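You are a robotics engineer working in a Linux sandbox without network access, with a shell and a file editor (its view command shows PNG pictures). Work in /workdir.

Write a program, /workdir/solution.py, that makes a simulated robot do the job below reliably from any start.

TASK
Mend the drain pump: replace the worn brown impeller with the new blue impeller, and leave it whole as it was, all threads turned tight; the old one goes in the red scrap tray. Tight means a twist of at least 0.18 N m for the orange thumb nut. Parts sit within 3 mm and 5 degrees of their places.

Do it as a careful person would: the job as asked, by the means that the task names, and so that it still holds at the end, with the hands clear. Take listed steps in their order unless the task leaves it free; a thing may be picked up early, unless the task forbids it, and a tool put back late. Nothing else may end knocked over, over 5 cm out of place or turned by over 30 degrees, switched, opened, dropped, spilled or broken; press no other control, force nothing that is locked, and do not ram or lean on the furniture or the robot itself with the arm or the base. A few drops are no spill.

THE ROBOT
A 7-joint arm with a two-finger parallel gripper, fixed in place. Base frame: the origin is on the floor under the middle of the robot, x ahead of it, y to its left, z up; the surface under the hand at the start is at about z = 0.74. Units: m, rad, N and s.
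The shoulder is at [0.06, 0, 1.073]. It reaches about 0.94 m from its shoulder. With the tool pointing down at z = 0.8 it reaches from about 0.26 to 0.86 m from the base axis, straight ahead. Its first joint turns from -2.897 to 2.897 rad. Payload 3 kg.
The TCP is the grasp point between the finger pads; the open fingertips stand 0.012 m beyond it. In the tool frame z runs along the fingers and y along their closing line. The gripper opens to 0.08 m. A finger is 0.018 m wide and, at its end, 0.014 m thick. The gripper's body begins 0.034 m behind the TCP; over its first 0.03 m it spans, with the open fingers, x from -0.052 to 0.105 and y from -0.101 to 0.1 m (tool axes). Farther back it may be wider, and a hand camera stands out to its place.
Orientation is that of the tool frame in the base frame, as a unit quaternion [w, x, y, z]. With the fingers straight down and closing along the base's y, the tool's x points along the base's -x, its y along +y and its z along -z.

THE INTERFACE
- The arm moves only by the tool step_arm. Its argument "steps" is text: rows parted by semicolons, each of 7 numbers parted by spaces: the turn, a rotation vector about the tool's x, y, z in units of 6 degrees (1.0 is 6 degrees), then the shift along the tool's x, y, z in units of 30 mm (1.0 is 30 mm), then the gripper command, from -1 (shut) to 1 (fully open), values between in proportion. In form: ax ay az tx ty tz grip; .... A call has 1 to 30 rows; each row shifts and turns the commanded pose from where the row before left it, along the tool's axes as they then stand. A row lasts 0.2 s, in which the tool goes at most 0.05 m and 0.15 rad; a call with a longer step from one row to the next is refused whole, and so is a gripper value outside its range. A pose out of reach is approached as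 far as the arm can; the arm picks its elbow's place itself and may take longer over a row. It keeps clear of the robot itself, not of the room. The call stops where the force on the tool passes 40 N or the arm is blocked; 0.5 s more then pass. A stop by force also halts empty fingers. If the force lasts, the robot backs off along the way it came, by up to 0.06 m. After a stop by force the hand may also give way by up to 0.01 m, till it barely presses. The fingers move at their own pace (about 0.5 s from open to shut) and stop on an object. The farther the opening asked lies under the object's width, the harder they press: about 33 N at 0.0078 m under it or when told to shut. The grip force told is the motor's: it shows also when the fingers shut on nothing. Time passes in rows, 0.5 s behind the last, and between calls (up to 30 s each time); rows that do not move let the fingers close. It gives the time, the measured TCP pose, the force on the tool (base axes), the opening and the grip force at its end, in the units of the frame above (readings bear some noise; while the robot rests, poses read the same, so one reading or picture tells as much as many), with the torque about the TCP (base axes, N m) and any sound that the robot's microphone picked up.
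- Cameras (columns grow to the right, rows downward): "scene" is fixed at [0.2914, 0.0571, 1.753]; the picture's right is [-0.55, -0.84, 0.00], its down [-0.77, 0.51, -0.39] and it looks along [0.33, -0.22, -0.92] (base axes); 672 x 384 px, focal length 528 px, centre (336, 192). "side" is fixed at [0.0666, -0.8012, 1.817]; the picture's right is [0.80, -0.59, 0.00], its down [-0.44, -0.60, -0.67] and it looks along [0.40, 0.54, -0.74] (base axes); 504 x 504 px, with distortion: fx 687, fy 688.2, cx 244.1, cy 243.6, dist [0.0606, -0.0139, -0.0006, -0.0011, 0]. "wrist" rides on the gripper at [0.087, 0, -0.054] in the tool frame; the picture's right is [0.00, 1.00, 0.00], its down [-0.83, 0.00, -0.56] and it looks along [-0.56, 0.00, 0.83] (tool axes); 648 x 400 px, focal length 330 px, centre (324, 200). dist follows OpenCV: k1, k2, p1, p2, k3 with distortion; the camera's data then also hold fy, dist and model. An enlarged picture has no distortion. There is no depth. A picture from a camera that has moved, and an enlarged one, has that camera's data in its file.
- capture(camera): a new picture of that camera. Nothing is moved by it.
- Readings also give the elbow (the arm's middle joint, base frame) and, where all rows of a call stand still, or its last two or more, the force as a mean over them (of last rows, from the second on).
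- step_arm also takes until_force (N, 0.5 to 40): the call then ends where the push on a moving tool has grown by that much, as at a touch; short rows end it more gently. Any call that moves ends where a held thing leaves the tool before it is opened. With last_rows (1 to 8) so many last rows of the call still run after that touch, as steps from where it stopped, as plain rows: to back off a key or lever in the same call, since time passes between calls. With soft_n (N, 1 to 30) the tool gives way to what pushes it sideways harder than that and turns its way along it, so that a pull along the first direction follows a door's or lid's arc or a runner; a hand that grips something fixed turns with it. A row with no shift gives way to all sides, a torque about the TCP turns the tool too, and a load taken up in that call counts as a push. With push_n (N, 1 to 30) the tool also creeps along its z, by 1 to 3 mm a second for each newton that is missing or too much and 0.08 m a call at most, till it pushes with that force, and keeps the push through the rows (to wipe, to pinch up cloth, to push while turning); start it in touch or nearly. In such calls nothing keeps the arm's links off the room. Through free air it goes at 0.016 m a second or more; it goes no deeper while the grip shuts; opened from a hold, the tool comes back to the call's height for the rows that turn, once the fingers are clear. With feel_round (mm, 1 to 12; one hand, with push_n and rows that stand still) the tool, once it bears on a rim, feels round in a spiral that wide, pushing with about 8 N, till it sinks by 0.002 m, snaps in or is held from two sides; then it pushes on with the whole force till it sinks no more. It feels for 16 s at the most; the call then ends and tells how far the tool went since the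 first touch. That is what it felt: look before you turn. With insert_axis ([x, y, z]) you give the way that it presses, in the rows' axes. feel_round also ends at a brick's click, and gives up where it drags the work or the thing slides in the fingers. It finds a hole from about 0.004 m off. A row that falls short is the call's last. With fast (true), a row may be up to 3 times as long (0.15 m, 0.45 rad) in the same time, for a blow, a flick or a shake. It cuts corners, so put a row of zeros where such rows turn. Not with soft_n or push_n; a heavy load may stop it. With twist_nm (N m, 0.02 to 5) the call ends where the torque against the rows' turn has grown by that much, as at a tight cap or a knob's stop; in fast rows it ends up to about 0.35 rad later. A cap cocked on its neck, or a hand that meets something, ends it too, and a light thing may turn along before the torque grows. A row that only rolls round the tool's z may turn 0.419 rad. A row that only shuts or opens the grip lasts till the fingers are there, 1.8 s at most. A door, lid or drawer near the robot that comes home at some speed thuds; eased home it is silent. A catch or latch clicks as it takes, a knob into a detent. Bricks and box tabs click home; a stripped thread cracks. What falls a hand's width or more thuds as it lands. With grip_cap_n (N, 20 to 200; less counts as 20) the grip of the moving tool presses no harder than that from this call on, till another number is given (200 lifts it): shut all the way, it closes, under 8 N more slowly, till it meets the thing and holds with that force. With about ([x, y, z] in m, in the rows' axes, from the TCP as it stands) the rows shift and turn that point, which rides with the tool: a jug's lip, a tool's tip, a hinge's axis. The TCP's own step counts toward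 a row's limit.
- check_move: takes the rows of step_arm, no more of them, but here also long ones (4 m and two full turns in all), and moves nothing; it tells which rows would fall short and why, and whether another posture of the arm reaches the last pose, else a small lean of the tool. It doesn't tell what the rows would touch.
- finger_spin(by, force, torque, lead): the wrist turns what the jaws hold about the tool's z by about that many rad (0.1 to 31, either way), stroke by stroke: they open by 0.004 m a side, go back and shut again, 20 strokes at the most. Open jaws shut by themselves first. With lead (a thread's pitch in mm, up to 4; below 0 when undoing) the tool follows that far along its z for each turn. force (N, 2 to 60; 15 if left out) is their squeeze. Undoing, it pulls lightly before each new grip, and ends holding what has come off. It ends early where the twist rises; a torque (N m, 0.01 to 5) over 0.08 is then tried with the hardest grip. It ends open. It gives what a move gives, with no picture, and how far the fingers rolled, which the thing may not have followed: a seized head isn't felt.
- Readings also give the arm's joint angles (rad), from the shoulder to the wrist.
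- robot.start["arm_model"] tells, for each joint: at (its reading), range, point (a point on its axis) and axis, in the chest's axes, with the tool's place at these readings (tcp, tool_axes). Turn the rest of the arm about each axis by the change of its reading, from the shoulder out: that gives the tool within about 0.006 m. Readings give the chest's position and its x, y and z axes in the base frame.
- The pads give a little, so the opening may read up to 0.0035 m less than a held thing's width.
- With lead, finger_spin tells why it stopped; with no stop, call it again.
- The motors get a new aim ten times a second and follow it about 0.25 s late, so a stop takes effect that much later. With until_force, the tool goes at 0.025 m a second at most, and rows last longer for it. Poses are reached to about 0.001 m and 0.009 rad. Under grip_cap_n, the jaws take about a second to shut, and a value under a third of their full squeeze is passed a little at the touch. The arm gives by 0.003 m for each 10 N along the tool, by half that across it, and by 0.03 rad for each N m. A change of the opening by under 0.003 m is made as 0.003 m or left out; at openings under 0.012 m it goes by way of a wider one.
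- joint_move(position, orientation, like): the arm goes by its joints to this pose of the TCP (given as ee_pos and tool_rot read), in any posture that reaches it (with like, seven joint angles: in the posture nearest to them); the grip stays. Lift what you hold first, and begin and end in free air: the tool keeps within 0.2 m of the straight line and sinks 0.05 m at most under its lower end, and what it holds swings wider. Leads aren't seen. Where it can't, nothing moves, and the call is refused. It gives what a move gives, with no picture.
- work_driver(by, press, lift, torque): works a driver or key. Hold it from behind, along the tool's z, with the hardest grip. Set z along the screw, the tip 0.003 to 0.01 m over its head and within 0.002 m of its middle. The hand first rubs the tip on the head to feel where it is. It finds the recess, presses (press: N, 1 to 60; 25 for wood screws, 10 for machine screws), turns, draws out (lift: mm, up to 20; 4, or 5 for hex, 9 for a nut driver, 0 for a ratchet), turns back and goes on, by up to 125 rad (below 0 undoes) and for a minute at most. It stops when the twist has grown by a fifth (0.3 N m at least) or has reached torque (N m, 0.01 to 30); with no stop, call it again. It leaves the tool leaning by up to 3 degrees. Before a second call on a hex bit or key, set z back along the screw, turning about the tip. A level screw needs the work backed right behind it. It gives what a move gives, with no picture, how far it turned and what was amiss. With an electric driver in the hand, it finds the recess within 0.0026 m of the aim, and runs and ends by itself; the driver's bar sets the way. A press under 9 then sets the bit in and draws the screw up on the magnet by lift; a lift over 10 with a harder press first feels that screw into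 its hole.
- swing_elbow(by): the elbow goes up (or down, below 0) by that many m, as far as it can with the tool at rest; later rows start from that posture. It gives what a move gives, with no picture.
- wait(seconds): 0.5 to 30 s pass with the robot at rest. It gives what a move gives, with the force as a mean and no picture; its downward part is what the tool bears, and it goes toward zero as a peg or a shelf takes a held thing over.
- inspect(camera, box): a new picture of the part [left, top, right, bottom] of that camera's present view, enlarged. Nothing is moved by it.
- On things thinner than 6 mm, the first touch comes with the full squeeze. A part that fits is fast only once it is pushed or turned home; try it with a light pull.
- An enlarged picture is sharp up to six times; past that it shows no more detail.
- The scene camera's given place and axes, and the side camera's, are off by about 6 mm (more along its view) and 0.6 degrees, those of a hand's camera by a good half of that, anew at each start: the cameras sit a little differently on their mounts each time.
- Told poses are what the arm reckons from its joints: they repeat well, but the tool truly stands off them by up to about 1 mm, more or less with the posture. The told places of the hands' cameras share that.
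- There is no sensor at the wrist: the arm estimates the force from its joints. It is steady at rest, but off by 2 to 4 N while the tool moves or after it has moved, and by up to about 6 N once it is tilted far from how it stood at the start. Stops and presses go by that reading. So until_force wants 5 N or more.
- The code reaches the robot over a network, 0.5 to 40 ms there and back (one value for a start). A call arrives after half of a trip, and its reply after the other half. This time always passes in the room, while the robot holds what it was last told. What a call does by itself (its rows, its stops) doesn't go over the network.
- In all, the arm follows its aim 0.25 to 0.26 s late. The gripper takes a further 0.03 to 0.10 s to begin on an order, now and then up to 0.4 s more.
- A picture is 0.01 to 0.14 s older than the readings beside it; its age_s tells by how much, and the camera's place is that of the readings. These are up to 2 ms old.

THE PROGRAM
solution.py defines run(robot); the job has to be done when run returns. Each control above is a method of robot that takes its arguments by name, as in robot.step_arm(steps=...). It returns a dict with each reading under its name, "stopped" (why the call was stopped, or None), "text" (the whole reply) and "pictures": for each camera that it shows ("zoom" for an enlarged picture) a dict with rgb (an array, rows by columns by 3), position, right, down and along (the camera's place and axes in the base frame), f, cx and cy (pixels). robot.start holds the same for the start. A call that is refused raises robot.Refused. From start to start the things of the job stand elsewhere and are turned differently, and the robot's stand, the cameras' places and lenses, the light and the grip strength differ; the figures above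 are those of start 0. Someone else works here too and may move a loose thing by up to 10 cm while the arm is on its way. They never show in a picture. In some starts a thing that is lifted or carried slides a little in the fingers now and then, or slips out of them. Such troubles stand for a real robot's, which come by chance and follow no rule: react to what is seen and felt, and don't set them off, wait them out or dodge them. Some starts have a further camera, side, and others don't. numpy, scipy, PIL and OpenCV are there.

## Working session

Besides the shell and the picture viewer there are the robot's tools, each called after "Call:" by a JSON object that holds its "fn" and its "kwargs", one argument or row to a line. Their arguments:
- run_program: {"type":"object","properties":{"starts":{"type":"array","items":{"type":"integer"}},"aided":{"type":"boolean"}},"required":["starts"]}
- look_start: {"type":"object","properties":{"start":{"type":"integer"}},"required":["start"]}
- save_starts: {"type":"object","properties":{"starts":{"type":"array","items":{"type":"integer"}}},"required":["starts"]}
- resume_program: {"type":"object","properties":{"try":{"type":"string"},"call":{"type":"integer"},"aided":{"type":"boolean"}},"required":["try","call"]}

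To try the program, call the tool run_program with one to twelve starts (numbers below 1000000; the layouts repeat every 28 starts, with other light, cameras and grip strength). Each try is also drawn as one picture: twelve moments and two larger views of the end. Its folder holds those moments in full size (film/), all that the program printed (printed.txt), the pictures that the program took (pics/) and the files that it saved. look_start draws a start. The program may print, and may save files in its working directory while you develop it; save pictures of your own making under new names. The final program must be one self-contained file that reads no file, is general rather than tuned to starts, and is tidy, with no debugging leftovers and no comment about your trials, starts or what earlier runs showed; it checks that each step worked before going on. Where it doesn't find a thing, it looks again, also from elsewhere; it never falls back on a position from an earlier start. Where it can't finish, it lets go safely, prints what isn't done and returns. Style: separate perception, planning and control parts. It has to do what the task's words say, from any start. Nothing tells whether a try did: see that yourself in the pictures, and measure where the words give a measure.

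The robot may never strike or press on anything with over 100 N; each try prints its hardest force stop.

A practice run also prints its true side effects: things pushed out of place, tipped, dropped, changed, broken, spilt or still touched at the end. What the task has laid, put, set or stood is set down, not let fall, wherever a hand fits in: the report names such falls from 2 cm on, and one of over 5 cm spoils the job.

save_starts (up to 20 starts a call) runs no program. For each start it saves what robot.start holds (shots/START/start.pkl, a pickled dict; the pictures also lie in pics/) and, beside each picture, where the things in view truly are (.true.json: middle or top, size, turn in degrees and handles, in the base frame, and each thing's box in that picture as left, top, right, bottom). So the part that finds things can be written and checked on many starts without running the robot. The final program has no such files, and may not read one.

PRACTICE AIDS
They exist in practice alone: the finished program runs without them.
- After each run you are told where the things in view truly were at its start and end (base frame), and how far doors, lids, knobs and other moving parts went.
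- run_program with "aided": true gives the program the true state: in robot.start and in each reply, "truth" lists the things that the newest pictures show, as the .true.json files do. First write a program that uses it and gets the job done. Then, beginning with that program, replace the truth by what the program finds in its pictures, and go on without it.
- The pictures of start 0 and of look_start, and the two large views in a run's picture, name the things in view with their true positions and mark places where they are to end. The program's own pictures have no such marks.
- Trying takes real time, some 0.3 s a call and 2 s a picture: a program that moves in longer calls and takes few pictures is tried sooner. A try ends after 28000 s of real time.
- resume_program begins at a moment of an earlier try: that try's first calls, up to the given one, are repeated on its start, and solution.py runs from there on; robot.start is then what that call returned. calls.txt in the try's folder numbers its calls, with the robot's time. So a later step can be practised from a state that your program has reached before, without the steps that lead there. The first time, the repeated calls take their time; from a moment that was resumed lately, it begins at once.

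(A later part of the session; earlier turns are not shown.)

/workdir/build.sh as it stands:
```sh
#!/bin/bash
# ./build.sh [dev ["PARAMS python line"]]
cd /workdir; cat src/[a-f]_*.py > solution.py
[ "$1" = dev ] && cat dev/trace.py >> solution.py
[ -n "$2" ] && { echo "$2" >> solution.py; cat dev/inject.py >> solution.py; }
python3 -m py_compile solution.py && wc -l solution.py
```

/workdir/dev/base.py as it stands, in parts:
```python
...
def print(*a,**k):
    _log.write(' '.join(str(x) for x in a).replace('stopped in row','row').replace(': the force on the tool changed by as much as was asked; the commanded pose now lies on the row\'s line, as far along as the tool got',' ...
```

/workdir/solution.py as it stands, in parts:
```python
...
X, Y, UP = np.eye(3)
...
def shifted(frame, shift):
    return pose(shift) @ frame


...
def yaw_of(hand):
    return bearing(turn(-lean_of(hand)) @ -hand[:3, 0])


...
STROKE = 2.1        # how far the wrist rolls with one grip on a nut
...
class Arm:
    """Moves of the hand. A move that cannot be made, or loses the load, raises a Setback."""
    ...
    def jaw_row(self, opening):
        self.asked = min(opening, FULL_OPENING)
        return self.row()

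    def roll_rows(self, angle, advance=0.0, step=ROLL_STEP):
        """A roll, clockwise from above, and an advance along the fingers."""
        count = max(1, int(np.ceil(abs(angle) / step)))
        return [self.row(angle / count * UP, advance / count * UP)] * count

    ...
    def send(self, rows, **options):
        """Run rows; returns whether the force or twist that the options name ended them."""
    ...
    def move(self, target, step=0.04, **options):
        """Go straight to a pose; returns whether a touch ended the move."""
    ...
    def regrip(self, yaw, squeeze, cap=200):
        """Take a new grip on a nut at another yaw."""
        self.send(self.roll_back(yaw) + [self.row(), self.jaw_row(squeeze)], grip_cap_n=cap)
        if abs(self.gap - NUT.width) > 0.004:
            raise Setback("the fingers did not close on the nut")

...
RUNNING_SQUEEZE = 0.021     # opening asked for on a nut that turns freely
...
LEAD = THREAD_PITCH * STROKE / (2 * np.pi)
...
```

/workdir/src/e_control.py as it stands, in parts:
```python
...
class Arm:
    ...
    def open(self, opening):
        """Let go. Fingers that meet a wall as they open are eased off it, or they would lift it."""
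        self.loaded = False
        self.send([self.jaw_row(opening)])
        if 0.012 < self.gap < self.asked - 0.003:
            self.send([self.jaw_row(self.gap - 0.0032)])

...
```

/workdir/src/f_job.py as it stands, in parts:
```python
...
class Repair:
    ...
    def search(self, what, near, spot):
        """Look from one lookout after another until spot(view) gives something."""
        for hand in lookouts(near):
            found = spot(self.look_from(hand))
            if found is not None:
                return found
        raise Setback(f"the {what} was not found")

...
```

```bash
cd /workdir && cat > dev/free.py <<'E'
import sys,re,glob,numpy as np
for pre in sys.argv[1:]:
  for run in sorted(glob.glob('runs/'+pre+'*')):
    try: L=open(run+'/log.txt').read().split('\n')
    except: continue
    on=False
    for i,l in enumerate(L):
        if '> unscrew' in l: on=True; out=[]; g0=None; n=0; z0=None
        if on and ('> lift' in l or '!!' in l): on=False; print(run[5:],' '.join(out), '!!' if '!!' in l else '')
        if not on: continue
        if 'SEAT thumb' in l: out.append('H%s'%l.split()[6 if l.split()[1].startswith('c') else 5]); 
        if 'PUMP' in l: out.append('P'+re.search(r' y(\S+)',l)[1])
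        if ' arm ' in l:
            g,f=map(float,re.search(r'gap (\S+) (\S+)',l).groups()); F=eval(re.search(r'F (\[[^\]]*\])',l)[1])
            if 'grip_cap' in l: g0=g
            elif g0 and f>5:
                out.append(('X' if abs(g-g0)>0.0007 else '.')+('%.0f'%np.hypot(*F[:2]) if np.hypot(*F[:2])>3.5 else '')); g0=None
E
python3 dev/free.py 026 | sed 's/\. /./g' | cut -c1-150
```

```text
026_start36 P40.4 H-0.14 ...............5 ....H6.06 .....H6.35 
026_start36 P40.8 H-0.39 .6 .4 .5 .5 .5 .6 .6 .7 ..6 .4 .6 .8 .7 .6 .6 .5 .6 .7 .5 H5.4 ...4 ..5 .4 H5.69 
026_start36 P40.5 H-0.06 .4 .4 ..6 ........6 .......H5.49 .4 ....4 .5 H5.65 
026_start38 P-54.9 H-0.05 .5 .4 .4 ..4 ..4 .4 .5 .5 .6 .4 .6 .4 .7 .4 .4 .4 .4 H6.19 .....6 H5.85 
026_start38 P-55.0 H-0.3 ..4 .................H5.9 ..4 ...6 H5.49 
026_start38 P-55.0 H-0.04 .............4 .5 ...4 ..H5.54 .....H5.75 
026_start40 P-24.8 H-0.16 ..X ...........4 ...4 ..H6.36 .....H5.9 
026_start40 P-24.6 H-0.41 X5 .4 .4 .....4 .4 .5 .....4 ...5 .5 .H6.13 ...5 .4 .8 H5.75 
026_start40 P-24.3 H0.01 ..................H6.14 ..4 .6 .6 .H6.25 
026_start43 P-66.9 H-0.37 .6 .5 X .................H5.88 .....H5.74 
026_start43 P-67.1 H-0.53 .7 .6 .5 .4 .!!
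026_start43 P-66.8 H0.75 .4 .4 ...7 ...........H5.36 ......H5.66 
026_start43 P-66.9 H-0.42 ..6 .4 .4 .4 .4 .6 .6 .4 .4 ..4 ..5 ..6 ..6 .4 .H6.02 .....H5.95 
026_start44 P-11.7 H-0.34 .4 ..................H5.06 .......H5.3 
026_start44 P-11.5 H-0.23 .6 .6 .7 .5 .5 .8 .4 .6 .5 .7 .4 .6 .5 .7 .6 .6 .5 .6 .H5.58 .7 .7 .8 .6 .6 H5.45 
026_start44 P-11.8 H-0.17 ....X ....4 .4 ......4 ...H6.1 .....H5.84 
026_start45 P-40.9 H-0.44 ................6 ....H5.9 X4 X6 X4 X4 X H5.9 !!
026_start45 P-37.7 H5.56 X X X X X4 H5.56 !!
026_start45 P-35.0 H5.3 X X X5 X X5 X H5.3 !!
026_start45 P-35.0 !!
026_start45 P-30.5 H5.18 X X X X4 X X H7.16 
026_start45 P-30.5 !!
026_start45 P-25.7 H-0.13 X .4 ......5 ..4 ......4 ...H5.78 .....H5.99 
026_start45 P-25.7 H-0.28 ..4 ...5 ...4 ....6 ..5 ...4 ..H5.92 .....H5.7 
026_start48 P-69.8 H-0.5 ..X ....4 ....5 ..4 .4 ......H5.74 .....H5.94 
026_start48 P-69.7 H-0.21 .4 ....4 .4 .4 .4 ...4 ....6 .5 .6 ..H5.09 .......H5.67 
026_start48 P-69.8 H-0.65 .4 ..4 ......4 ....4 .4 ......H6.25 .....H6.27 
026_start50 P-101.0 H-0.18 ..X4 ..............4 ..H5.7 .....H5.68 
026_start50 P-101.1 H-0.28 X ....4 .4 .6 ..5 ..........H5.73 .....H5.9 
026_start50 P-100.7 H-0.08 ...4 .4 ..4 .4 .4 ....4 ..4 ...4 .5 .H5.79 .....H6.29 
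026_start52 P-24.4 H-0.31 ...5 .5 .4 .5 ..6 .6 .5 ..4 .6 .5 .5 .6 .4 .4 .5 H6.38 .....H6.11 
026_start52 P-24.4 H-0.26 ..........5 ....4 .....H6.38 .....H6.21 
026_start52 P-24.5 H0.03 ..................H6.26 .....H5.54 
026_start54 P-129.4 H-0.15 ..X ..4 .4 ..4 ...4 ..5 ...5 .4 ..H7.06 .....4 H6.23 
026_start54 P-129.5 H-0.16 X4 .5 .6 ..4 .4 .6 ..6 ...4 .......H5.53 ..4 ...H5.81 
026_start54 P-129.1 H-0.01 .4 .4 .....5 ...6 ..6 .5 .6 .5 .5 .4 .H6.33 ....4 .H5.71 
026_start55 P15.7 H-0.44 ..6 X5 .4 ..5 .4 .4 .5 .5 ..5 .4 .5 .6 .6 .4 .5 ..H5.52 .4 .6 ...4 H5.97 
026_start55 P15.7 H-0.12 X .8 .5 .4 .4 .4 .7 .5 ..4 ..5 ......4 .4 H5.68 .....H5.01 
026_start55 P16.2 H-0.88 .4 .....4 ..4 .5 .4 .4 .4 ..6 .4 ..4 .4 ..4 .4 H5.59 .4 .5 ...H5.7 
```

```bash
cd /workdir && L=$(grep -n '> screw_on' runs/026_start44/log.txt | head -1 | cut -d: -f1); sed -n "$((L+55)),$((L+125))p" runs/026_start44/log.txt | cut -c1-150
```

```text
 793.4 c501     arm 1 {'until_force': 8} [0.0366, 0.5616, 0.8845] F [0.1, 0.0, -1.6] Mz 0.11 gap 0.0333 0.0 q7 0.354 el -0.03 
 795.5 c502     arm 8 {'until_force': 8} [0.037, 0.5601, 0.8563] F [-0.9, -1.7, -1.2] Mz 0.17 gap 0.0333 0.0 q7 0.38 el -0.03 
 795.5 c503    look 503 f330
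 795.5 c503    BETWEEN thumb nut True [ 0.11  0.12 -0.01] e0.98 c0.77
 796.7 c504     arm 3  [0.0373, 0.5618, 0.8562] F [-0.7, -3.1, -0.8] Mz 0.13 gap 0.0333 0.0 q7 0.389 el -0.03 
 797.8 c505     arm 3  [0.0363, 0.5609, 0.8563] F [-1.8, -1.4, 0.9] Mz 0.13 gap 0.0333 0.1 q7 0.382 el -0.03 
 798.9 c506     arm 3  [0.0372, 0.5609, 0.8562] F [-0.7, -2.4, -1.7] Mz 0.06 gap 0.0333 0.1 q7 0.375 el -0.03 
 800.0 c507     arm 3  [0.0372, 0.5609, 0.8562] F [-1.0, -2.4, -1.7] Mz 0.07 gap 0.0333 0.1 q7 0.375 el -0.03 
 802.9 c508     arm 6 {'grip_cap_n': 35} [0.0373, 0.5616, 0.8562] F [0.5, -2.1, -1.2] Mz 0.03 gap 0.0249 22.7 q7 -0.572 el -0.06 
 804.5 c509     arm 6  [0.0364, 0.5617, 0.8557] F [-4.4, 1.8, 0.0] Mz 0.06 gap 0.0249 22.6 q7 1.354 el -0.01 
 807.7 c510     arm 9 {'grip_cap_n': 35} [0.0377, 0.5612, 0.8558] F [-1.5, -1.9, -1.5] Mz 0.07 gap 0.0237 18.7 q7 -0.578 el -0.06 
 809.4 c511     arm 6  [0.0362, 0.5616, 0.8553] F [-4.5, -0.7, -1.0] Mz 0.03 gap 0.0237 18.3 q7 1.361 el -0.01 
 813.4 c512     arm 9 {'grip_cap_n': 35} [0.0375, 0.5614, 0.8548] F [-1.0, -0.9, 0.4] Mz 0.04 gap 0.0249 23.0 q7 -0.555 el -0.06 
 815.1 c513     arm 6  [0.0364, 0.5619, 0.8543] F [-3.6, 2.5, -0.2] Mz 0.07 gap 0.0249 22.6 q7 1.37 el -0.01 
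 819.0 c514     arm 9 {'grip_cap_n': 35} [0.0375, 0.5614, 0.8541] F [-1.7, -0.6, -0.4] Mz 0.11 gap 0.0252 23.4 q7 -0.571 el -0.06 
 820.7 c515     arm 6  [0.0361, 0.5616, 0.8537] F [-3.2, 1.4, 0.5] Mz 0.23 gap 0.0252 23.1 q7 1.363 el -0.02 
 824.1 c516     arm 9 {'grip_cap_n': 35} [0.0372, 0.5615, 0.8537] F [-1.2, -1.6, -0.5] Mz 0.08 gap 0.0237 19.2 q7 -0.543 el -0.07 
 825.8 c517     arm 6  [0.0364, 0.5617, 0.8533] F [-3.6, 1.8, -0.4] Mz 0.26 gap 0.0237 18.8 q7 1.368 el -0.02 
 829.5 c518     arm 9 {'grip_cap_n': 35} [0.0372, 0.5616, 0.8531] F [-0.5, -1.7, -1.0] Mz 0.07 gap 0.0249 22.6 q7 -0.553 el -0.06 
 831.1 c519     arm 6  [0.0365, 0.5617, 0.8528] F [-2.7, 1.8, -0.5] Mz 0.2 gap 0.0249 22.4 q7 1.381 el -0.02 
 834.7 c520     arm 9 {'grip_cap_n': 35} [0.0373, 0.5615, 0.8526] F [-1.6, -1.5, -0.5] Mz 0.0 gap 0.0252 29.3 q7 -0.532 el -0.07 
 836.4 c521     arm 6  [0.0363, 0.5616, 0.8522] F [-3.5, 1.0, -0.7] Mz -0.03 gap 0.0252 23.4 q7 1.374 el -0.02 
 839.5 c522     arm 9 {'grip_cap_n': 35} [0.0371, 0.5614, 0.8519] F [-1.6, -0.3, -1.1] Mz -0.1 gap 0.024 17.9 q7 -0.527 el -0.07 
 841.2 c523     arm 6  [0.0364, 0.5619, 0.8516] F [-2.5, 2.1, -0.5] Mz 0.18 gap 0.0237 17.5 q7 1.386 el -0.02 
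 844.4 c524     arm 9 {'grip_cap_n': 35} [0.0375, 0.5613, 0.8513] F [-0.9, -1.6, -0.8] Mz 0.31 gap 0.0249 22.7 q7 -0.539 el -0.07 
 846.1 c525     arm 6  [0.0363, 0.5618, 0.851] F [-6.1, 0.8, 0.4] Mz 0.15 gap 0.0249 22.7 q7 1.386 el -0.02 
 850.1 c526     arm 9 {'grip_cap_n': 35} [0.0375, 0.5618, 0.851] F [-1.7, -0.9, -0.1] Mz 0.11 gap 0.0252 26.2 q7 -0.525 el -0.07 
 851.8 c527     arm 6  [0.0366, 0.5616, 0.8507] F [-4.0, 2.0, -0.9] Mz 0.23 gap 0.0252 26.1 q7 1.389 el -0.02 
 854.7 c528     arm 9 {'grip_cap_n': 35} [0.0371, 0.5616, 0.8502] F [-2.0, -0.5, -0.9] Mz 0.13 gap 0.024 18.6 q7 -0.517 el -0.07 
 856.5 c529     arm 6  [0.0368, 0.5618, 0.8499] F [-2.4, 2.4, -0.5] Mz 0.03 gap 0.0237 18.3 q7 1.391 el -0.02 
 860.1 c530     arm 9 {'grip_cap_n': 35} [0.0371, 0.5617, 0.8494] F [0.0, -0.9, -2.1] Mz 0.1 gap 0.0249 22.9 q7 -0.524 el -0.07 
 861.8 c531     arm 6  [0.0363, 0.5618, 0.849] F [-3.0, 2.1, 0.2] Mz 0.21 gap 0.0249 23.3 q7 1.401 el -0.02 
 865.5 c532     arm 9 {'grip_cap_n': 35} [0.0374, 0.5611, 0.8486] F [0.2, -0.1, -1.6] Mz 0.02 gap 0.0252 30.2 q7 -0.503 el -0.08 
 867.2 c533     arm 6  [0.036, 0.5617, 0.8482] F [-5.4, 0.1, -0.2] Mz -0.02 gap 0.0252 29.7 q7 1.408 el -0.03 
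 870.6 c534     arm 9 {'grip_cap_n': 35} [0.0372, 0.5614, 0.8481] F [-1.7, -0.6, -1.1] Mz 0.05 gap 0.024 19.2 q7 -0.49 el -0.08 
 872.4 c535     arm 6  [0.0362, 0.5616, 0.8478] F [-4.6, 1.8, 0.8] Mz 0.1 gap 0.0237 18.7 q7 1.424 el -0.03 
 876.2 c536     arm 9 {'grip_cap_n': 35} [0.0368, 0.5618, 0.8474] F [-2.3, -0.8, -0.6] Mz 0.01 gap 0.0249 23.2 q7 -0.478 el -0.08 
 877.9 c537     arm 6  [0.0364, 0.5619, 0.8471] F [-2.2, 1.3, -0.4] Mz -0.08 gap 0.0249 22.9 q7 1.435 el -0.03 
 881.1 c538     arm 9 {'grip_cap_n': 35} [0.0374, 0.5613, 0.8469] F [-0.9, -1.7, 1.3] Mz 0.05 gap 0.0252 29.9 q7 -0.489 el -0.08 
 882.8 c539     arm 6  [0.0359, 0.5619, 0.8466] F [-6.1, 0.5, -0.3] Mz -0.01 gap 0.0252 30.0 q7 1.424 el -0.03 
 886.6 c540     arm 9 {'grip_cap_n': 35} [0.0372, 0.5618, 0.8466] F [0.2, -2.3, -0.6] Mz 0.2 gap 0.024 19.1 q7 -0.473 el -0.08 
 888.3 c541     arm 6  [0.0362, 0.5619, 0.8465] F [-1.6, 1.4, -0.2] Mz 0.03 gap 0.0237 17.9 q7 1.433 el -0.03 
 891.9 c542     arm 9 {'grip_cap_n': 35} [0.0374, 0.5615, 0.8459] F [-1.5, -1.9, -1.1] Mz 0.12 gap 0.0249 23.2 q7 -0.468 el -0.08 
 893.6 c543     arm 6  [0.0363, 0.562, 0.8456] F [-3.2, 2.5, -0.7] Mz 0.03 gap 0.0249 23.0 q7 1.435 el -0.03 
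 895.6 c544     arm 4  [0.0369, 0.5612, 0.8452] F [-1.4, -1.8, -1.1] Mz 0.19 gap 0.033 0.0 q7 0.478 el -0.06 
 895.6 c545    look 545 f330
 895.6 c545     on_seat thumb nut [37.2 561.1 832.0 y-12.1 t0.6] e0.86 c0.66 0.1s
 895.6 c545    SEAT thumb nut True -0.41 [([0.037, 0.562, 0.84], 53.0, 0), ([0.206, 0.529, 0.748], -57.0, 0), ([0.167, 0.391, 0.748], -57.0, 0)]
 896.4 c546     arm 1  [0.0378, 0.5616, 0.8503] F [-1.4, -0.6, 0.0] Mz -0.04 gap 0.033 0.0 q7 0.464 el -0.06 
 897.5 c547     arm 3  [0.0364, 0.561, 0.8503] F [-1.0, -0.3, 0.3] Mz 0.05 gap 0.033 0.0 q7 0.478 el -0.06 
 898.6 c548     arm 3  [0.038, 0.5608, 0.8498] F [-1.9, -1.3, 0.3] Mz 0.03 gap 0.033 0.2 q7 0.468 el -0.06 
 899.7 c549     arm 3  [0.0368, 0.5611, 0.8496] F [-1.6, -2.0, 0.2] Mz 0.03 gap 0.033 0.1 q7 0.469 el -0.06 
 900.8 c550     arm 3  [0.0367, 0.561, 0.8501] F [0.2, -2.0, 0.4] Mz -0.06 gap 0.033 0.0 q7 0.476 el -0.06 
 901.9 c551     arm 3  [0.0375, 0.5614, 0.9147] F [-0.7, -2.4, -1.8] Mz 0.09 gap 0.033 0.1 q7 0.403 el -0.04 
 901.9 c551 > screw_on thumb nut
 901.9 c551 > insert thumb nut
 901.9 c551 > hold_straight thumb nut
 901.9 c551 > reach_loose thumb nut
 901.9 c551    PLAN 0.041 ('at', array([0.2054, 0.5292, 0.758 ]), 'lean 0 wrist 0.7 cost 0') 0.1s
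 904.8 c552     arm 11  [0.2056, 0.5303, 0.9156] F [-3.1, 0.1, -1.2] Mz -0.06 gap 0.033 0.1 q7 -1.314 el -0.05 
 905.5 c553     arm 1  [0.2056, 0.5291, 0.9142] F [-0.4, -0.5, -0.1] Mz -0.03 gap 0.033 0.2 q7 -1.311 el -0.05 
 905.5 c554    look 554 f1073
 905.5 c554     track 3 [206.1 529.4 740.0 y-49.8 t0.0] e0.94 c0.91 0.1s
 905.5 c554    PLAN 0.041 ('at', array([0.2061, 0.5294, 0.758 ]), 'lean 0 wrist 0.7 cost 0') 0.1s
 906.6 c555     arm 1  [0.2052, 0.5293, 0.9147] F [-0.5, -0.9, 0.5] Mz 0.0 gap 0.0411 0.0 q7 -1.311 el -0.05 
 908.1 c556     arm 5  [0.2059, 0.5297, 0.786] F [-0.9, -1.0, 1.1] Mz 0.09 gap 0.0411 0.1 q7 -1.141 el -0.08 
 908.9 c557     arm 1 {'until_force': 8} [0.2061, 0.5293, 0.786] F [-1.0, -1.5, 0.9] Mz 0.1 gap 0.0411 0.0 q7 -1.141 el -0.08 
 911.0 c558     arm 8 {'until_force': 8} [0.2066, 0.5287, 0.7585] F [-0.5, -1.8, 0.0] Mz 0.1 gap 0.0411 0.0 q7 -1.121 el -0.08 
 911.0 c559    look 559 f330
 911.0 c559     track 3 [205.0 528.9 740.0 y-49.8 t0.0] e0.96 c1.00 0.1s
 911.0 c559     track 3 [205.0 528.9 740.0 y-49.8 t0.0] e0.96 c1.00 0.0s
```

```bash
cd /workdir && cp -r src old/src_v5 && ./build.sh && cat >> solution.py <<'E'

def run(robot):
    robot.start={**robot.start,'arm_model':dict(range=[[-3.65,2.08]]*7,point=[[0,0,0]]*3+[[0.1,0,0],[0.5,0,0]])}
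    arm=Arm(robot); arm.asked=0.033; yaw=yaw_of(arm.pose)
    def show(t):
        r=arm.reading; print(t,r['ee_pos'],r['ft_force'],r['moment'],r['finger_gap'],r['grip_force'])
    for k in range(6):
        arm.regrip(yaw-STROKE/2,RUNNING_SQUEEZE); show('grip')
        arm.send(arm.roll_rows(-STROKE,-LEAD*(1 if k<3 else 3))); show('turn')
        r=robot.capture(camera='wrist'); print([(t['name'],t['centre'],t['yaw'],t['tilt']) for t in r['truth'] if 'centre' in t and ('nut' in t['name'] or 'body' in t['name'])])
    start=arm.pose
    print(arm.move(shifted(start,0.008*UP),step=0.002,until_force=7)); show('lift')
E
sed -n 95,104p runs/026_start45/calls.txt | cut -c1-160
```

```text
1998 solution.py
95 187.2 s step_arm
96 188.7 s step_arm
97 188.7 s capture
98 189.6 s step_arm
99 190.7 s step_arm
100 192.8 s step_arm
101 195.1 s step_arm
102 198.5 s step_arm
103 200.8 s step_arm
104 204.5 s step_arm
```

Call:
{"fn": "resume_program", "kwargs": {
  "try": "026_start45",
  "call": 99,
  "aided": true
}}

```text
start 45: the program ran to its end; ended at 222 s after 19 calls; force stops 0; side effects: dp nut0 is still touched; picture: runs/027_start45/film.png
truly, at the start (base frame, m): pump body middle [0.532, -0.102, 0.79], turned -41.0 degrees; blue impeller middle [0.578, 0.18, 0.761], turned 167.0 degrees; seal ring middle [0.532, -0.102, 0.819], turned -41.0 degrees; pump cover middle [0.541, -0.092, 0.846], turned -41.0 degrees; orange thumb nut middle [0.566, -0.063, 0.84], turned -41.0 degrees; orange thumb nut middle [0.481, -0.093, 0.84], turned -41.0 degrees; orange thumb nut middle [0.549, -0.151, 0.84], turned -41.0 degrees; scrap top [0.58, -0.381, 0.744], turned -69.0 degrees; red scrap tray middle [0.58, -0.381, 0.754], turned -69.0 degrees
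truly, at the end (base frame, m): pump body middle [0.533, -0.102, 0.79], turned -40.0 degrees; blue impeller middle [0.578, 0.18, 0.761], turned 167.0 degrees; seal ring middle [0.533, -0.102, 0.819], turned -40.0 degrees; pump cover middle [0.541, -0.092, 0.846], turned -40.0 degrees; orange thumb nut middle [0.566, -0.061, 0.855], turned -156.0 degrees; orange thumb nut middle [0.482, -0.092, 0.84], turned -40.0 degrees; orange thumb nut middle [0.55, -0.151, 0.84], turned -40.0 degrees; scrap top [0.58, -0.381, 0.744], turned -69.0 degrees; pump leaflet middle [0.865, -0.043, 0.873], turned -104.0 degrees; spares tray middle [0.606, 0.217, 0.748], turned -94.0 degrees; red scrap tray middle [0.58, -0.381, 0.754], turned -69.0 degrees
grip [0.5667, -0.0622, 0.8572] [-2.2, 0.5, -0.5] [-0.09, -0.1, 0.02] 0.025 23.6
turn [0.5669, -0.0622, 0.8574] [-0.5, -1.3, 0.9] [0.15, -0.08, 0.09] 0.025 24.0
[('pump body', [0.533, -0.102, 0.79], -41.0, 0), ('orange thumb nut', [0.567, -0.062, 0.846], -32.0, 1), ('orange thumb nut', [0.482, -0.092, 0.84], -41.0, 0), ('orange thumb nut', [0.55, -0.151, 0.84], -41.0, 0)]
grip [0.5662, -0.0621, 0.8573] [0.5, 0.0, -0.5] [-0.03, 0.04, 0.06] 0.0236 19.8
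turn [0.5668, -0.0631, 0.8578] [1.3, -5.4, 0.9] [0.12, -0.02, 0.05] 0.0236 19.4
[('pump body', [0.533, -0.102, 0.79], -41.0, 0), ('orange thumb nut', [0.566, -0.062, 0.847], 88.0, 0), ('orange thumb nut', [0.482, -0.092, 0.84], -41.0, 0), ('orange thumb nut', [0.55, -0.151, 0.84], -41.0, 0)]
grip [0.5659, -0.0621, 0.8574] [0.3, 0.5, 1.2] [-0.07, 0.06, 0.08] 0.0249 23.4
turn [0.5666, -0.0629, 0.8581] [1.4, -4.8, -0.2] [0.19, 0.01, 0.09] 0.0249 23.3
[('pump body', [0.533, -0.102, 0.79], -41.0, 0), ('orange thumb nut', [0.567, -0.062, 0.846], -152.0, 1), ('orange thumb nut', [0.482, -0.092, 0.84], -41.0, 0), ('orange thumb nut', [0.55, -0.151, 0.84], -41.0, 0)]
grip [0.5658, -0.0621, 0.8579] [-1.3, -1.7, 0.5] [0.18, -0.03, 0.12] 0.0251 23.2
turn [0.5668, -0.0627, 0.86] [2.0, -2.3, 1.3] [-0.09, 0.1, 0.1] 0.0251 23.5
[('pump body', [0.533, -0.102, 0.79], -41.0, 0), ('orange thumb nut', [0.566, -0.062, 0.848], -31.0, 1), ('orange thumb nut', [0.482, -0.092, 0.84], -40.0, 0), ('orange thumb nut', [0.55, -0.151, 0.84], -40.0, 0)]
grip [0.5666, -0.0623, 0.8597] [-1.5, -1.0, -0.4] [0.0, -0.1, 0.09] 0.0236 18.4
turn [0.5666, -0.0624, 0.8606] [-0.5, -3.7, 1.0] [-0.11, 0.05, -0.01] 0.0236 18.8
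[('pump body', [0.533, -0.102, 0.79], -40.0, 0), ('orange thumb nut', [0.567, -0.062, 0.847], 85.0, 1), ('orange thumb nut', [0.482, -0.092, 0.84], -40.0, 0), ('orange thumb nut', [0.55, -0.151, 0.84], -40.0, 0)]
grip [0.5661, -0.0619, 0.8605] [-0.8, 0.2, -0.9] [-0.08, -0.01, 0.19] 0.0248 23.1
turn [0.5666, -0.0628, 0.8621] [0.4, -3.6, 0.0] [-0.29, -0.07, 0.06] 0.0248 23.3
[('pump body', [0.533, -0.102, 0.79], -40.0, 0), ('orange thumb nut', [0.566, -0.062, 0.847], -155.0, 1), ('orange thumb nut', [0.482, -0.092, 0.84], -40.0, 0), ('orange thumb nut', [0.55, -0.151, 0.84], -40.0, 0)]
False
lift [0.5668, -0.0618, 0.8702] [-0.9, -1.9, 1.2] [0.1, -0.09, -0.05] 0.0248 23.3
```

```bash
cd /workdir && sed -i 's/arm.asked=0.033; yaw=yaw_of(arm.pose)/arm.asked=0.021; yaw=yaw_of(arm.pose)-STROKE\/2/' solution.py && tail -14 solution.py
```

```text
    repair.withdraw()
    print("The impeller is replaced, the nuts are tight and the worn impeller is in the scrap tray.")

def run(robot):
    robot.start={**robot.start,'arm_model':dict(range=[[-3.65,2.08]]*7,point=[[0,0,0]]*3+[[0.1,0,0],[0.5,0,0]])}
    arm=Arm(robot); arm.asked=0.021; yaw=yaw_of(arm.pose)-STROKE/2
    def show(t):
        r=arm.reading; print(t,r['ee_pos'],r['ft_force'],r['moment'],r['finger_gap'],r['grip_force'])
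    for k in range(6):
        arm.regrip(yaw-STROKE/2,RUNNING_SQUEEZE); show('grip')
        arm.send(arm.roll_rows(-STROKE,-LEAD*(1 if k<3 else 3))); show('turn')
        r=robot.capture(camera='wrist'); print([(t['name'],t['centre'],t['yaw'],t['tilt']) for t in r['truth'] if 'centre' in t and ('nut' in t['name'] or 'body' in t['name'])])
    start=arm.pose
    print(arm.move(shifted(start,0.008*UP),step=0.002,until_force=7)); show('lift')
```

Call:
{"fn": "resume_program", "kwargs": {
  "try": "026_start45",
  "call": 103,
  "aided": true
}}

```text
start 45: the program ran to its end; ended at 233 s after 19 calls; force stops 0; side effects: dp nut0 is still touched; picture: runs/028_start45/film.png
truly, at the start (base frame, m): pump body middle [0.532, -0.102, 0.79], turned -41.0 degrees; blue impeller middle [0.578, 0.18, 0.761], turned 167.0 degrees; seal ring middle [0.532, -0.102, 0.819], turned -41.0 degrees; pump cover middle [0.541, -0.092, 0.846], turned -41.0 degrees; orange thumb nut middle [0.566, -0.063, 0.84], turned -41.0 degrees; orange thumb nut middle [0.481, -0.093, 0.84], turned -41.0 degrees; orange thumb nut middle [0.549, -0.151, 0.84], turned -41.0 degrees; scrap top [0.58, -0.381, 0.744], turned -69.0 degrees; red scrap tray middle [0.58, -0.381, 0.754], turned -69.0 degrees
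truly, at the end (base frame, m): pump body middle [0.534, -0.101, 0.79], turned -39.0 degrees; blue impeller middle [0.578, 0.18, 0.761], turned 167.0 degrees; seal ring middle [0.534, -0.101, 0.819], turned -39.0 degrees; pump cover middle [0.543, -0.091, 0.846], turned -39.0 degrees; orange thumb nut middle [0.566, -0.062, 0.855], turned -168.0 degrees; orange thumb nut middle [0.483, -0.093, 0.84], turned -39.0 degrees; orange thumb nut middle [0.553, -0.15, 0.84], turned -39.0 degrees; scrap top [0.58, -0.381, 0.744], turned -69.0 degrees; pump leaflet middle [0.865, -0.043, 0.873], turned -104.0 degrees; spares tray middle [0.606, 0.217, 0.748], turned -94.0 degrees; red scrap tray middle [0.58, -0.381, 0.754], turned -69.0 degrees
grip [0.5674, -0.0598, 0.8565] [4.2, 5.0, -1.0] [-0.07, 0.11, 0.08] 0.0236 19.3
turn [0.5672, -0.0622, 0.8569] [4.6, 0.0, 0.6] [0.02, 0.21, -0.14] 0.0252 24.8
[('pump body', [0.534, -0.1, 0.79], -38.0, 0), ('orange thumb nut', [0.566, -0.059, 0.846], -162.0, 0), ('orange thumb nut', [0.482, -0.092, 0.84], -38.0, 0), ('orange thumb nut', [0.553, -0.148, 0.84], -38.0, 0)]
grip [0.5674, -0.0594, 0.8573] [3.4, 3.7, -0.1] [0.0, 0.19, 0.06] 0.0236 19.4
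turn [0.5676, -0.0617, 0.8574] [2.6, 1.1, 1.4] [-0.13, 0.05, 0.01] 0.0252 23.7
[('pump body', [0.534, -0.099, 0.79], -38.0, 0), ('orange thumb nut', [0.566, -0.058, 0.846], -163.0, 0), ('orange thumb nut', [0.483, -0.092, 0.84], -38.0, 0), ('orange thumb nut', [0.553, -0.147, 0.84], -38.0, 0)]
grip [0.5674, -0.0593, 0.8575] [2.3, 4.3, 0.7] [0.2, -0.11, -0.05] 0.0236 19.8
turn [0.5675, -0.0621, 0.858] [3.1, -2.2, -0.4] [0.12, 0.07, -0.12] 0.0252 24.3
[('pump body', [0.534, -0.099, 0.79], -38.0, 0), ('orange thumb nut', [0.566, -0.058, 0.846], -162.0, 0), ('orange thumb nut', [0.482, -0.092, 0.84], -38.0, 0), ('orange thumb nut', [0.554, -0.147, 0.84], -38.0, 0)]
grip [0.5665, -0.0587, 0.8582] [1.8, 5.6, 0.1] [0.21, 0.17, 0.1] 0.0242 22.7
turn [0.566, -0.0593, 0.8596] [0.5, 7.1, -0.5] [0.11, 0.05, 0.05] 0.0236 20.0
[('pump body', [0.534, -0.1, 0.79], -38.0, 0), ('orange thumb nut', [0.566, -0.059, 0.847], -49.0, 0), ('orange thumb nut', [0.483, -0.092, 0.84], -38.0, 0), ('orange thumb nut', [0.554, -0.148, 0.84], -38.0, 0)]
grip [0.567, -0.0607, 0.8596] [0.7, 0.9, -0.1] [0.23, 0.11, 0.02] 0.0249 23.2
turn [0.5669, -0.0604, 0.8607] [0.1, 4.0, -0.1] [0.07, 0.08, 0.19] 0.0249 23.4
[('pump body', [0.534, -0.101, 0.79], -39.0, 0), ('orange thumb nut', [0.567, -0.06, 0.847], 73.0, 2), ('orange thumb nut', [0.483, -0.093, 0.84], -39.0, 0), ('orange thumb nut', [0.553, -0.149, 0.84], -39.0, 0)]
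grip [0.5669, -0.0613, 0.8607] [2.0, 1.7, 1.7] [0.12, -0.11, 0.03] 0.0248 23.5
turn [0.5667, -0.0614, 0.862] [2.1, 1.4, -0.3] [0.34, -0.01, 0.03] 0.0248 23.4
[('pump body', [0.534, -0.101, 0.79], -39.0, 0), ('orange thumb nut', [0.567, -0.061, 0.847], -168.0, 1), ('orange thumb nut', [0.483, -0.093, 0.84], -39.0, 0), ('orange thumb nut', [0.553, -0.15, 0.84], -39.0, 0)]
False
lift [0.5665, -0.0621, 0.8699] [-0.7, -0.5, 0.5] [0.11, -0.04, -0.03] 0.0248 23.2
```

```bash
cd /workdir && ./build.sh && cat >> solution.py <<'E'

def run(robot):
    robot.start={**robot.start,'arm_model':dict(range=[[-3.65,2.08]]*7,point=[[0,0,0]]*3+[[0.1,0,0],[0.5,0,0]])}
    arm=Arm(robot); arm.asked=0.0
    def show(t):
        r=arm.reading; print(t,r['ee_pos'],r['ft_force'],r['finger_gap'],r['grip_force'])
        r=robot.capture(camera='wrist'); print([(t['centre'],t['yaw'],t['tilt']) for t in r['truth'] if 'centre' in t and ('body' in t['name'])])
    arm.send([arm.jaw_row(0.0)]); start=arm.pose; show('start')
    for f,step in ((5,0.001),(7,0.002),(12,0.002)):
        print(arm.move(shifted(start,0.008*UP),step=step,until_force=f)); show('lift')
        arm.move(start); show('back')
E
```

```text
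1998 solution.py
```

Call:
{"fn": "resume_program", "kwargs": {
  "try": "026_start45",
  "call": 61,
  "aided": true
}}

```text
start 45: the program ran to its end; ended at 111 s after 14 calls; force stops 0; side effects: dp nut0 is still touched; picture: runs/029_start45/film.png
truly, at the start (base frame, m): pump body middle [0.532, -0.102, 0.79], turned -41.0 degrees; blue impeller middle [0.578, 0.18, 0.761], turned 167.0 degrees; seal ring middle [0.532, -0.102, 0.819], turned -41.0 degrees; pump cover middle [0.541, -0.092, 0.846], turned -41.0 degrees; orange thumb nut middle [0.566, -0.063, 0.84], turned -41.0 degrees; orange thumb nut middle [0.481, -0.093, 0.84], turned -41.0 degrees; orange thumb nut middle [0.549, -0.151, 0.84], turned -41.0 degrees; scrap top [0.58, -0.381, 0.744], turned -69.0 degrees; red scrap tray middle [0.58, -0.381, 0.754], turned -69.0 degrees
truly, at the end (base frame, m): pump body middle [0.533, -0.102, 0.79], turned -41.0 degrees; blue impeller middle [0.578, 0.18, 0.761], turned 167.0 degrees; seal ring middle [0.533, -0.102, 0.819], turned -41.0 degrees; pump cover middle [0.541, -0.092, 0.846], turned -41.0 degrees; orange thumb nut middle [0.566, -0.063, 0.841], turned -47.0 degrees; orange thumb nut middle [0.481, -0.092, 0.84], turned -41.0 degrees; orange thumb nut middle [0.55, -0.151, 0.84], turned -41.0 degrees; scrap top [0.58, -0.381, 0.744], turned -69.0 degrees; pump leaflet middle [0.865, -0.043, 0.873], turned -104.0 degrees; spares tray middle [0.606, 0.217, 0.748], turned -94.0 degrees; red scrap tray middle [0.58, -0.381, 0.754], turned -69.0 degrees
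start [0.5664, -0.0628, 0.8511] [0.1, -0.9, 2.0] 0.0241 38.8
[([0.533, -0.102, 0.79], -41.0, 0)]
True
lift [0.5664, -0.0628, 0.8511] [0.1, -0.8, 1.9] 0.0241 39.4
[([0.533, -0.102, 0.79], -41.0, 0)]
back [0.5664, -0.0628, 0.8511] [0.3, -0.9, 1.9] 0.0241 39.8
[([0.533, -0.102, 0.79], -41.0, 0)]
True
lift [0.5664, -0.0628, 0.8511] [-0.1, -0.6, 2.0] 0.024 39.3
[([0.533, -0.102, 0.79], -41.0, 0)]
back [0.5664, -0.0628, 0.8511] [0.0, -1.0, 2.0] 0.024 38.0
[([0.533, -0.102, 0.79], -41.0, 0)]
True
lift [0.5663, -0.0625, 0.8512] [-0.2, 0.4, -5.5] 0.0235 36.2
[([0.533, -0.102, 0.79], -41.0, 0)]
back [0.5663, -0.0626, 0.8512] [-1.9, 0.4, -3.0] 0.0235 35.9
[([0.533, -0.102, 0.79], -41.0, 0)]
```

```bash
cd /workdir && cat > /tmp/z.py <<'E'
import sys,re,glob,numpy as np
for pre in sys.argv[1:]:
  for run in sorted(glob.glob('runs/'+pre+'*')):
    try: L=open(run+'/log.txt').read().split('\n')
    except: continue
    on=False; out=[]; Z=[]
    for l in L:
        if '> screw_on' in l or '> tighten' in l:
            if Z: z=np.array(Z); out.append('%.1f-%.1f(F%.0f,n%d)'%((z[0,0]-.844)*1000,(z[:,0].min()-.844)*1000,z[:,1].max(),len(z)))
            Z=[]; on='> screw_on' in l
        if on and 'grip_cap_n\': 35' in l:
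            p=eval(re.search(r'(\[[^\]]*\]) F',l)[1]); F=eval(re.search(r'F (\[[^\]]*\])',l)[1]); Z.append((p[2],F[2]))
    print(run[5:],*out)
E
python3 /tmp/z.py 026 020 017
```

```text
026_start32
026_start36 12.3-1.5(F3,n18) 11.6-0.9(F4,n18) 12.9-2.6(F3,n18)
026_start38 12.0-2.7(F3,n18) 11.4-1.7(F2,n18) 12.9-2.5(F2,n18)
026_start40 11.9-1.5(F2,n18) 11.3-1.7(F2,n18) 12.4-2.2(F3,n18)
026_start43 12.4-2.2(F0,n18) 11.8-1.5(F-0,n18) 12.5-2.3(F-0,n18)
026_start44 12.2-1.9(F1,n18) 12.1-2.1(F1,n18) 12.8-2.2(F1,n18)
026_start45 12.3-1.8(F2,n18) 12.7-2.6(F3,n18) 12.1-1.7(F2,n18)
026_start48 12.4-2.0(F2,n18) 12.5-1.9(F1,n18) 11.9-1.6(F2,n18)
026_start50 11.9-1.3(F2,n18) 11.6-1.1(F3,n18) 12.5-2.4(F4,n18)
026_start52 11.7-1.7(F3,n18) 11.7-1.8(F2,n18) 12.3-2.5(F2,n18)
026_start54 12.9-2.4(F2,n18) 11.9-2.2(F1,n18) 12.1-1.9(F1,n18)
026_start55
020_start10
020_start11 12.5-2.4(F4,n18) 12.3-1.8(F1,n18) 12.4-2.3(F3,n18)
020_start12
020_start15
020_start16
020_start17
020_start20 12.3-2.4(F1,n18) 12.5-2.1(F3,n18)
020_start22
020_start4
020_start5 11.9-1.3(F2,n18) 11.7-1.7(F2,n18) 11.4-2.1(F2,n18)
020_start7 12.2-2.6(F3,n18) 12.5-2.3(F2,n18) 12.0-1.9(F3,n18)
020_start8
017_start0 12.0-1.9(F1,n18) 12.4-5.5(F1,n19) 12.6-4.8(F1,n16)
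017_start1 12.3-2.0(F3,n18) 11.6-1.3(F0,n18) 12.3-2.5(F1,n18)
017_start13 12.4-3.3(F2,n16) 11.8-4.8(F1,n15) 12.1-1.5(F4,n18)
017_start14 12.8-5.5(F3,n17) 13.1-2.8(F2,n18) 13.1-2.8(F2,n18)
017_start18 12.1-2.4(F2,n18) 12.4-1.9(F4,n18) 12.1-1.4(F2,n18)
017_start2 12.5-2.3(F4,n18) 12.5-2.0(F4,n18) 12.3-2.2(F2,n18)
017_start21 12.8-6.2(F2,n17) 12.5-5.3(F1,n15) 11.8-1.4(F1,n18)
017_start23 12.2-2.5(F2,n18) 12.8-2.5(F3,n18) 12.0-1.6(F3,n18)
017_start25 11.6-2.1(F2,n18) 11.8-2.0(F3,n18) 12.8-2.1(F4,n18)
017_start6 11.6-1.6(F2,n18) 12.9-2.7(F2,n18) 12.3-2.6(F2,n18)
017_start8
017_start9 12.6-2.3(F2,n18) 11.9-2.1(F4,n18) 12.8-2.0(F2,n18)
```

```bash
cd /workdir && grep -n -B14 -A8 'STOP' runs/026_start43/log.txt | grep -v 'as much as was asked' | sed -n 1,40p | cut -c1-230; grep -n 'STOP' runs/026_start43/log.txt | cut -c1-250 | head
```

```text
130- 200.7 c111 > lift thumb nut
131- 201.8 c112     arm 1 {'grip_cap_n': 200} [0.4977, -0.2984, 0.8565] F [-1.1, 0.2, -1.8] Mz -0.01 gap 0.0234 39.3 q7 -0.944 el -0.01 
132- 203.3 c113     arm 5 {'until_force': 7} [0.4977, -0.2986, 0.8647] F [-2.2, 0.7, -2.8] Mz -0.09 gap 0.0234 39.3 q7 -0.948 el -0.01 
133- 204.0 c114     arm 1  [0.4972, -0.2984, 0.8834] F [-1.6, 0.6, -2.7] Mz -0.07 gap 0.0234 39.0 q7 -0.956 el -0.01 
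134- 204.9 c115     arm 2  [0.4972, -0.2984, 0.9156] F [-1.1, -0.3, -3.6] Mz -0.05 gap 0.0234 38.8 q7 -0.969 el -0.01 
135- 204.9 c115 > set_down thumb nut
136- 204.9 c116    look 116 f330
137- 204.9 c116    LOAD thumb nut True [-0.11  0.14  0.44] tilt [-0.1  0.1] 
138- 204.9 c116    PLAN 0.033 ('at', array([ 0.2966, -0.4134,  0.7587]), 'lean 0 wrist -1.3 cost 0') 0.1s
139- 208.9 c117     arm 15  [0.2971, -0.4133, 0.9145] F [-1.9, 0.5, -1.0] Mz 0.03 gap 0.0234 38.9 q7 0.508 el 0.00 
140- 209.6 c118     arm 1  [0.2968, -0.4136, 0.9159] F [-2.2, 0.5, -1.7] Mz 0.04 gap 0.0234 38.9 q7 0.511 el 0.00 
141- 209.6 c119    look 119 f330
142- 209.6 c119    LOAD thumb nut True [-0.13  0.04  0.17] tilt [-0.2  0. ] 
143- 211.2 c120     arm 5  [0.2971, -0.4144, 0.7757] F [-1.0, -0.1, -1.7] Mz 0.01 gap 0.0234 39.1 q7 0.424 el 0.02 
144: 214.5 c121     arm 14 {'until_force': 5} [0.2965, -0.4128, 0.7587] F [-0.6, -0.7, -0.6] Mz -0.02 gap 0.0234 39.4 q7 0.422 el 0.02 STOP stopped in row 14: the force on the tool changed by as much as was ask
145- 215.2 c122     arm 1  [0.2964, -0.4128, 0.7586] F [-0.6, -0.7, -0.9] Mz -0.02 gap 0.0334 0.1 q7 0.422 el 0.02 
146- 216.3 c123     arm 3  [0.2968, -0.4128, 0.7887] F [-0.4, -0.6, -2.6] Mz -0.1 gap 0.0334 0.1 q7 0.438 el 0.02 
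147- 217.2 c124     arm 2  [0.2961, -0.4133, 0.8386] F [-0.8, -0.8, -3.1] Mz 0.01 gap 0.0334 0.1 q7 0.466 el 0.01 
148- 217.2 c125    look 125 f767
149- 217.2 c125     track 3 [296.3 -412.6 740.0 y-179.7 t0.0] e0.96 c0.95 0.0s
150- 217.2 c125 > park thumb nut
151- 217.2 c125 > unscrew thumb nut
152- 217.2 c125 > reach_fitted thumb nut
--
167- 227.2 c135     arm 3  [0.4087, -0.2873, 0.8493] F [-1.3, 0.3, -0.9] Mz -0.16 gap 0.0334 0.1 q7 -0.051 el 0.00 
168- 228.3 c136     arm 3  [0.4093, -0.2875, 0.8499] F [-2.4, 0.3, -0.6] Mz -0.08 gap 0.0334 0.0 q7 -0.049 el 0.00 
169- 229.4 c137     arm 3  [0.4077, -0.2879, 0.8501] F [-2.1, -0.4, -0.5] Mz -0.03 gap 0.0334 0.0 q7 -0.059 el 0.00 
170- 230.6 c138     arm 3  [0.4092, -0.2879, 0.8503] F [-2.2, -0.6, -0.6] Mz -0.01 gap 0.0334 0.2 q7 -0.049 el 0.00 
171- 232.8 c139     arm 6 {'grip_cap_n': 200} [0.4082, -0.2876, 0.8502] F [-4.7, -0.2, -2.3] Mz -0.09 gap 0.0241 39.5 q7 0.962 el 0.01 
172- 234.5 c140     arm 6  [0.4083, -0.2875, 0.8505] F [-6.0, 2.8, -2.0] Mz 0.02 gap 0.0234 38.9 q7 -1.065 el -0.01 
173- 237.8 c141     arm 9 {'grip_cap_n': 200} [0.4079, -0.288, 0.8506] F [-4.0, 2.2, -0.8] Mz -0.13 gap 0.0246 38.7 q7 0.962 el 0.01 
174- 239.6 c142     arm 6  [0.4084, -0.2874, 0.8511] F [-6.0, 1.6, -0.5] Mz 0.0 gap 0.0246 38.2 q7 -1.082 el -0.00 
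175- 243.0 c143     arm 9 {'grip_cap_n': 200} [0.4078, -0.2872, 0.8509] F [-3.4, 1.0, -1.1] Mz 0.01 gap 0.0251 23.0 q7 0.956 el 0.01 
176- 244.7 c144     arm 6  [0.4079, -0.2871, 0.8512] F [-4.7, 0.0, -0.7] Mz -0.01 gap 0.0251 22.8 q7 -1.094 el -0.00 
177- 248.2 c145     arm 9 {'grip_cap_n': 200} [0.408, -0.2874, 0.8513] F [-3.0, 1.3, -2.5] Mz 0.1 gap 0.0237 19.2 q7 0.934 el 0.01 
178- 249.9 c146     arm 6  [0.4083, -0.2872, 0.8516] F [-2.8, 2.4, -0.8] Mz -0.06 gap 0.0237 19.3 q7 -1.11 el 0.00 
179- 253.2 c147     arm 9 {'grip_cap_n': 200} [0.4082, -0.2881, 0.8522] F [-5.7, -1.2, -1.4] Mz 0.12 gap 0.025 19.4 q7 0.939 el 0.01 
180- 254.9 c148     arm 6  [0.4093, -0.2868, 0.8522] F [-0.9, 2.9, -0.9] Mz 0.02 gap 0.025 19.4 q7 -1.105 el 0.00 
181: 258.0 c149     arm 9 {'grip_cap_n': 200} [0.4081, -0.2873, 0.8533] F [-3.6, 1.0, 0.2] Mz 0.01 gap 0.0254 17.0 q7 0.934 el 0.02 STOP stopped in row 9: the force on the tool passed its limit at 40 N (the 
182- 258.0 c149 !! SETBACK in unscrew the hand was blocked [([0.296, -0.413, 0.748], -67.0, 0), ([0.408, -0.287, 0.841], 168.0, 0), ([0.444, -0.37, 0.84], -67.0, 0)]
144: 214.5 c121     arm 14 {'until_force': 5} [0.2965, -0.4128, 0.7587] F [-0.6, -0.7, -0.6] Mz -0.02 gap 0.0234 39.4 q7 0.422 el 0.02 STOP stopped in row 14: the force on the tool changed by as much as was ask
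181: 258.0 c149     arm 9 {'grip_cap_n': 200} [0.4081, -0.2873, 0.8533] F [-3.6, 1.0, 0.2] Mz 0.01 gap 0.0254 17.0 q7 0.934 el 0.02 STOP stopped in row 9: the force on the tool passed its limit at 40 N (the 
277: 397.0 c226     arm 15 {'until_force': 5} [0.5194, -0.1457, 0.7584] F [-0.7, -1.4, 0.2] Mz 0.13 gap 0.0248 38.8 q7 -1.096 el 0.01 STOP stopped in row 15: the force on the tool changed by as much as was ask
378: 549.2 c309     arm 15 {'until_force': 5} [0.3473, -0.4658, 0.7586] F [-2.3, -0.9, -0.8] Mz 0.07 gap 0.0246 38.8 q7 -1.316 el 0.06 STOP stopped in row 15: the force on the tool changed by as much as was ask
417: 577.4 c335     arm 15 {'until_force': 5} [0.622, -0.2188, 0.7663] F [-2.7, -0.3, -1.6] Mz -0.02 gap 0.0276 38.8 q7 -0.534 el 0.04 STOP stopped in row 15: the force on the tool changed by as much as was ask
454: 602.1 c359     arm 15 {'until_force': 5} [0.4195, -0.133, 0.7613] F [-2.2, 1.2, -1.3] Mz -0.05 gap 0.0441 12.1 q7 -0.487 el 0.01 STOP stopped in row 14: the force on the tool changed by as much as was ask
596: 698.6 c448     arm 8 {'until_force': 5} [0.4497, -0.3176, 0.8331] F [-1.2, -1.0, -1.8] Mz -0.04 gap 0.0567 39.0 q7 -1.215 el 0.03 STOP stopped in row 8: the force on the tool changed by as much as was aske
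647: 728.6 c478     arm 13 {'until_force': 5} [0.4503, -0.3185, 0.853] F [-1.8, 0.1, -2.6] Mz -0.07 gap 0.0276 38.9 q7 -1.192 el 0.02 STOP stopped in row 13: the force on the tool changed by as much as was ask
700: 760.7 c510     arm 6 {'until_force': 5} [0.4975, -0.297, 0.859] F [-2.1, -0.7, -0.9] Mz -0.07 gap 0.0248 39.1 q7 1.274 el 0.03 STOP stopped in row 5: the force on the tool changed by as much as was aske
702: 762.9 c512     arm 5 {'until_force': 5} [0.4976, -0.2979, 0.856] F [-1.2, -2.6, -6.6] Mz -0.11 gap 0.0247 39.5 q7 1.262 el 0.04 STOP stopped in row 5: the force on the tool changed by as much as was aske
```

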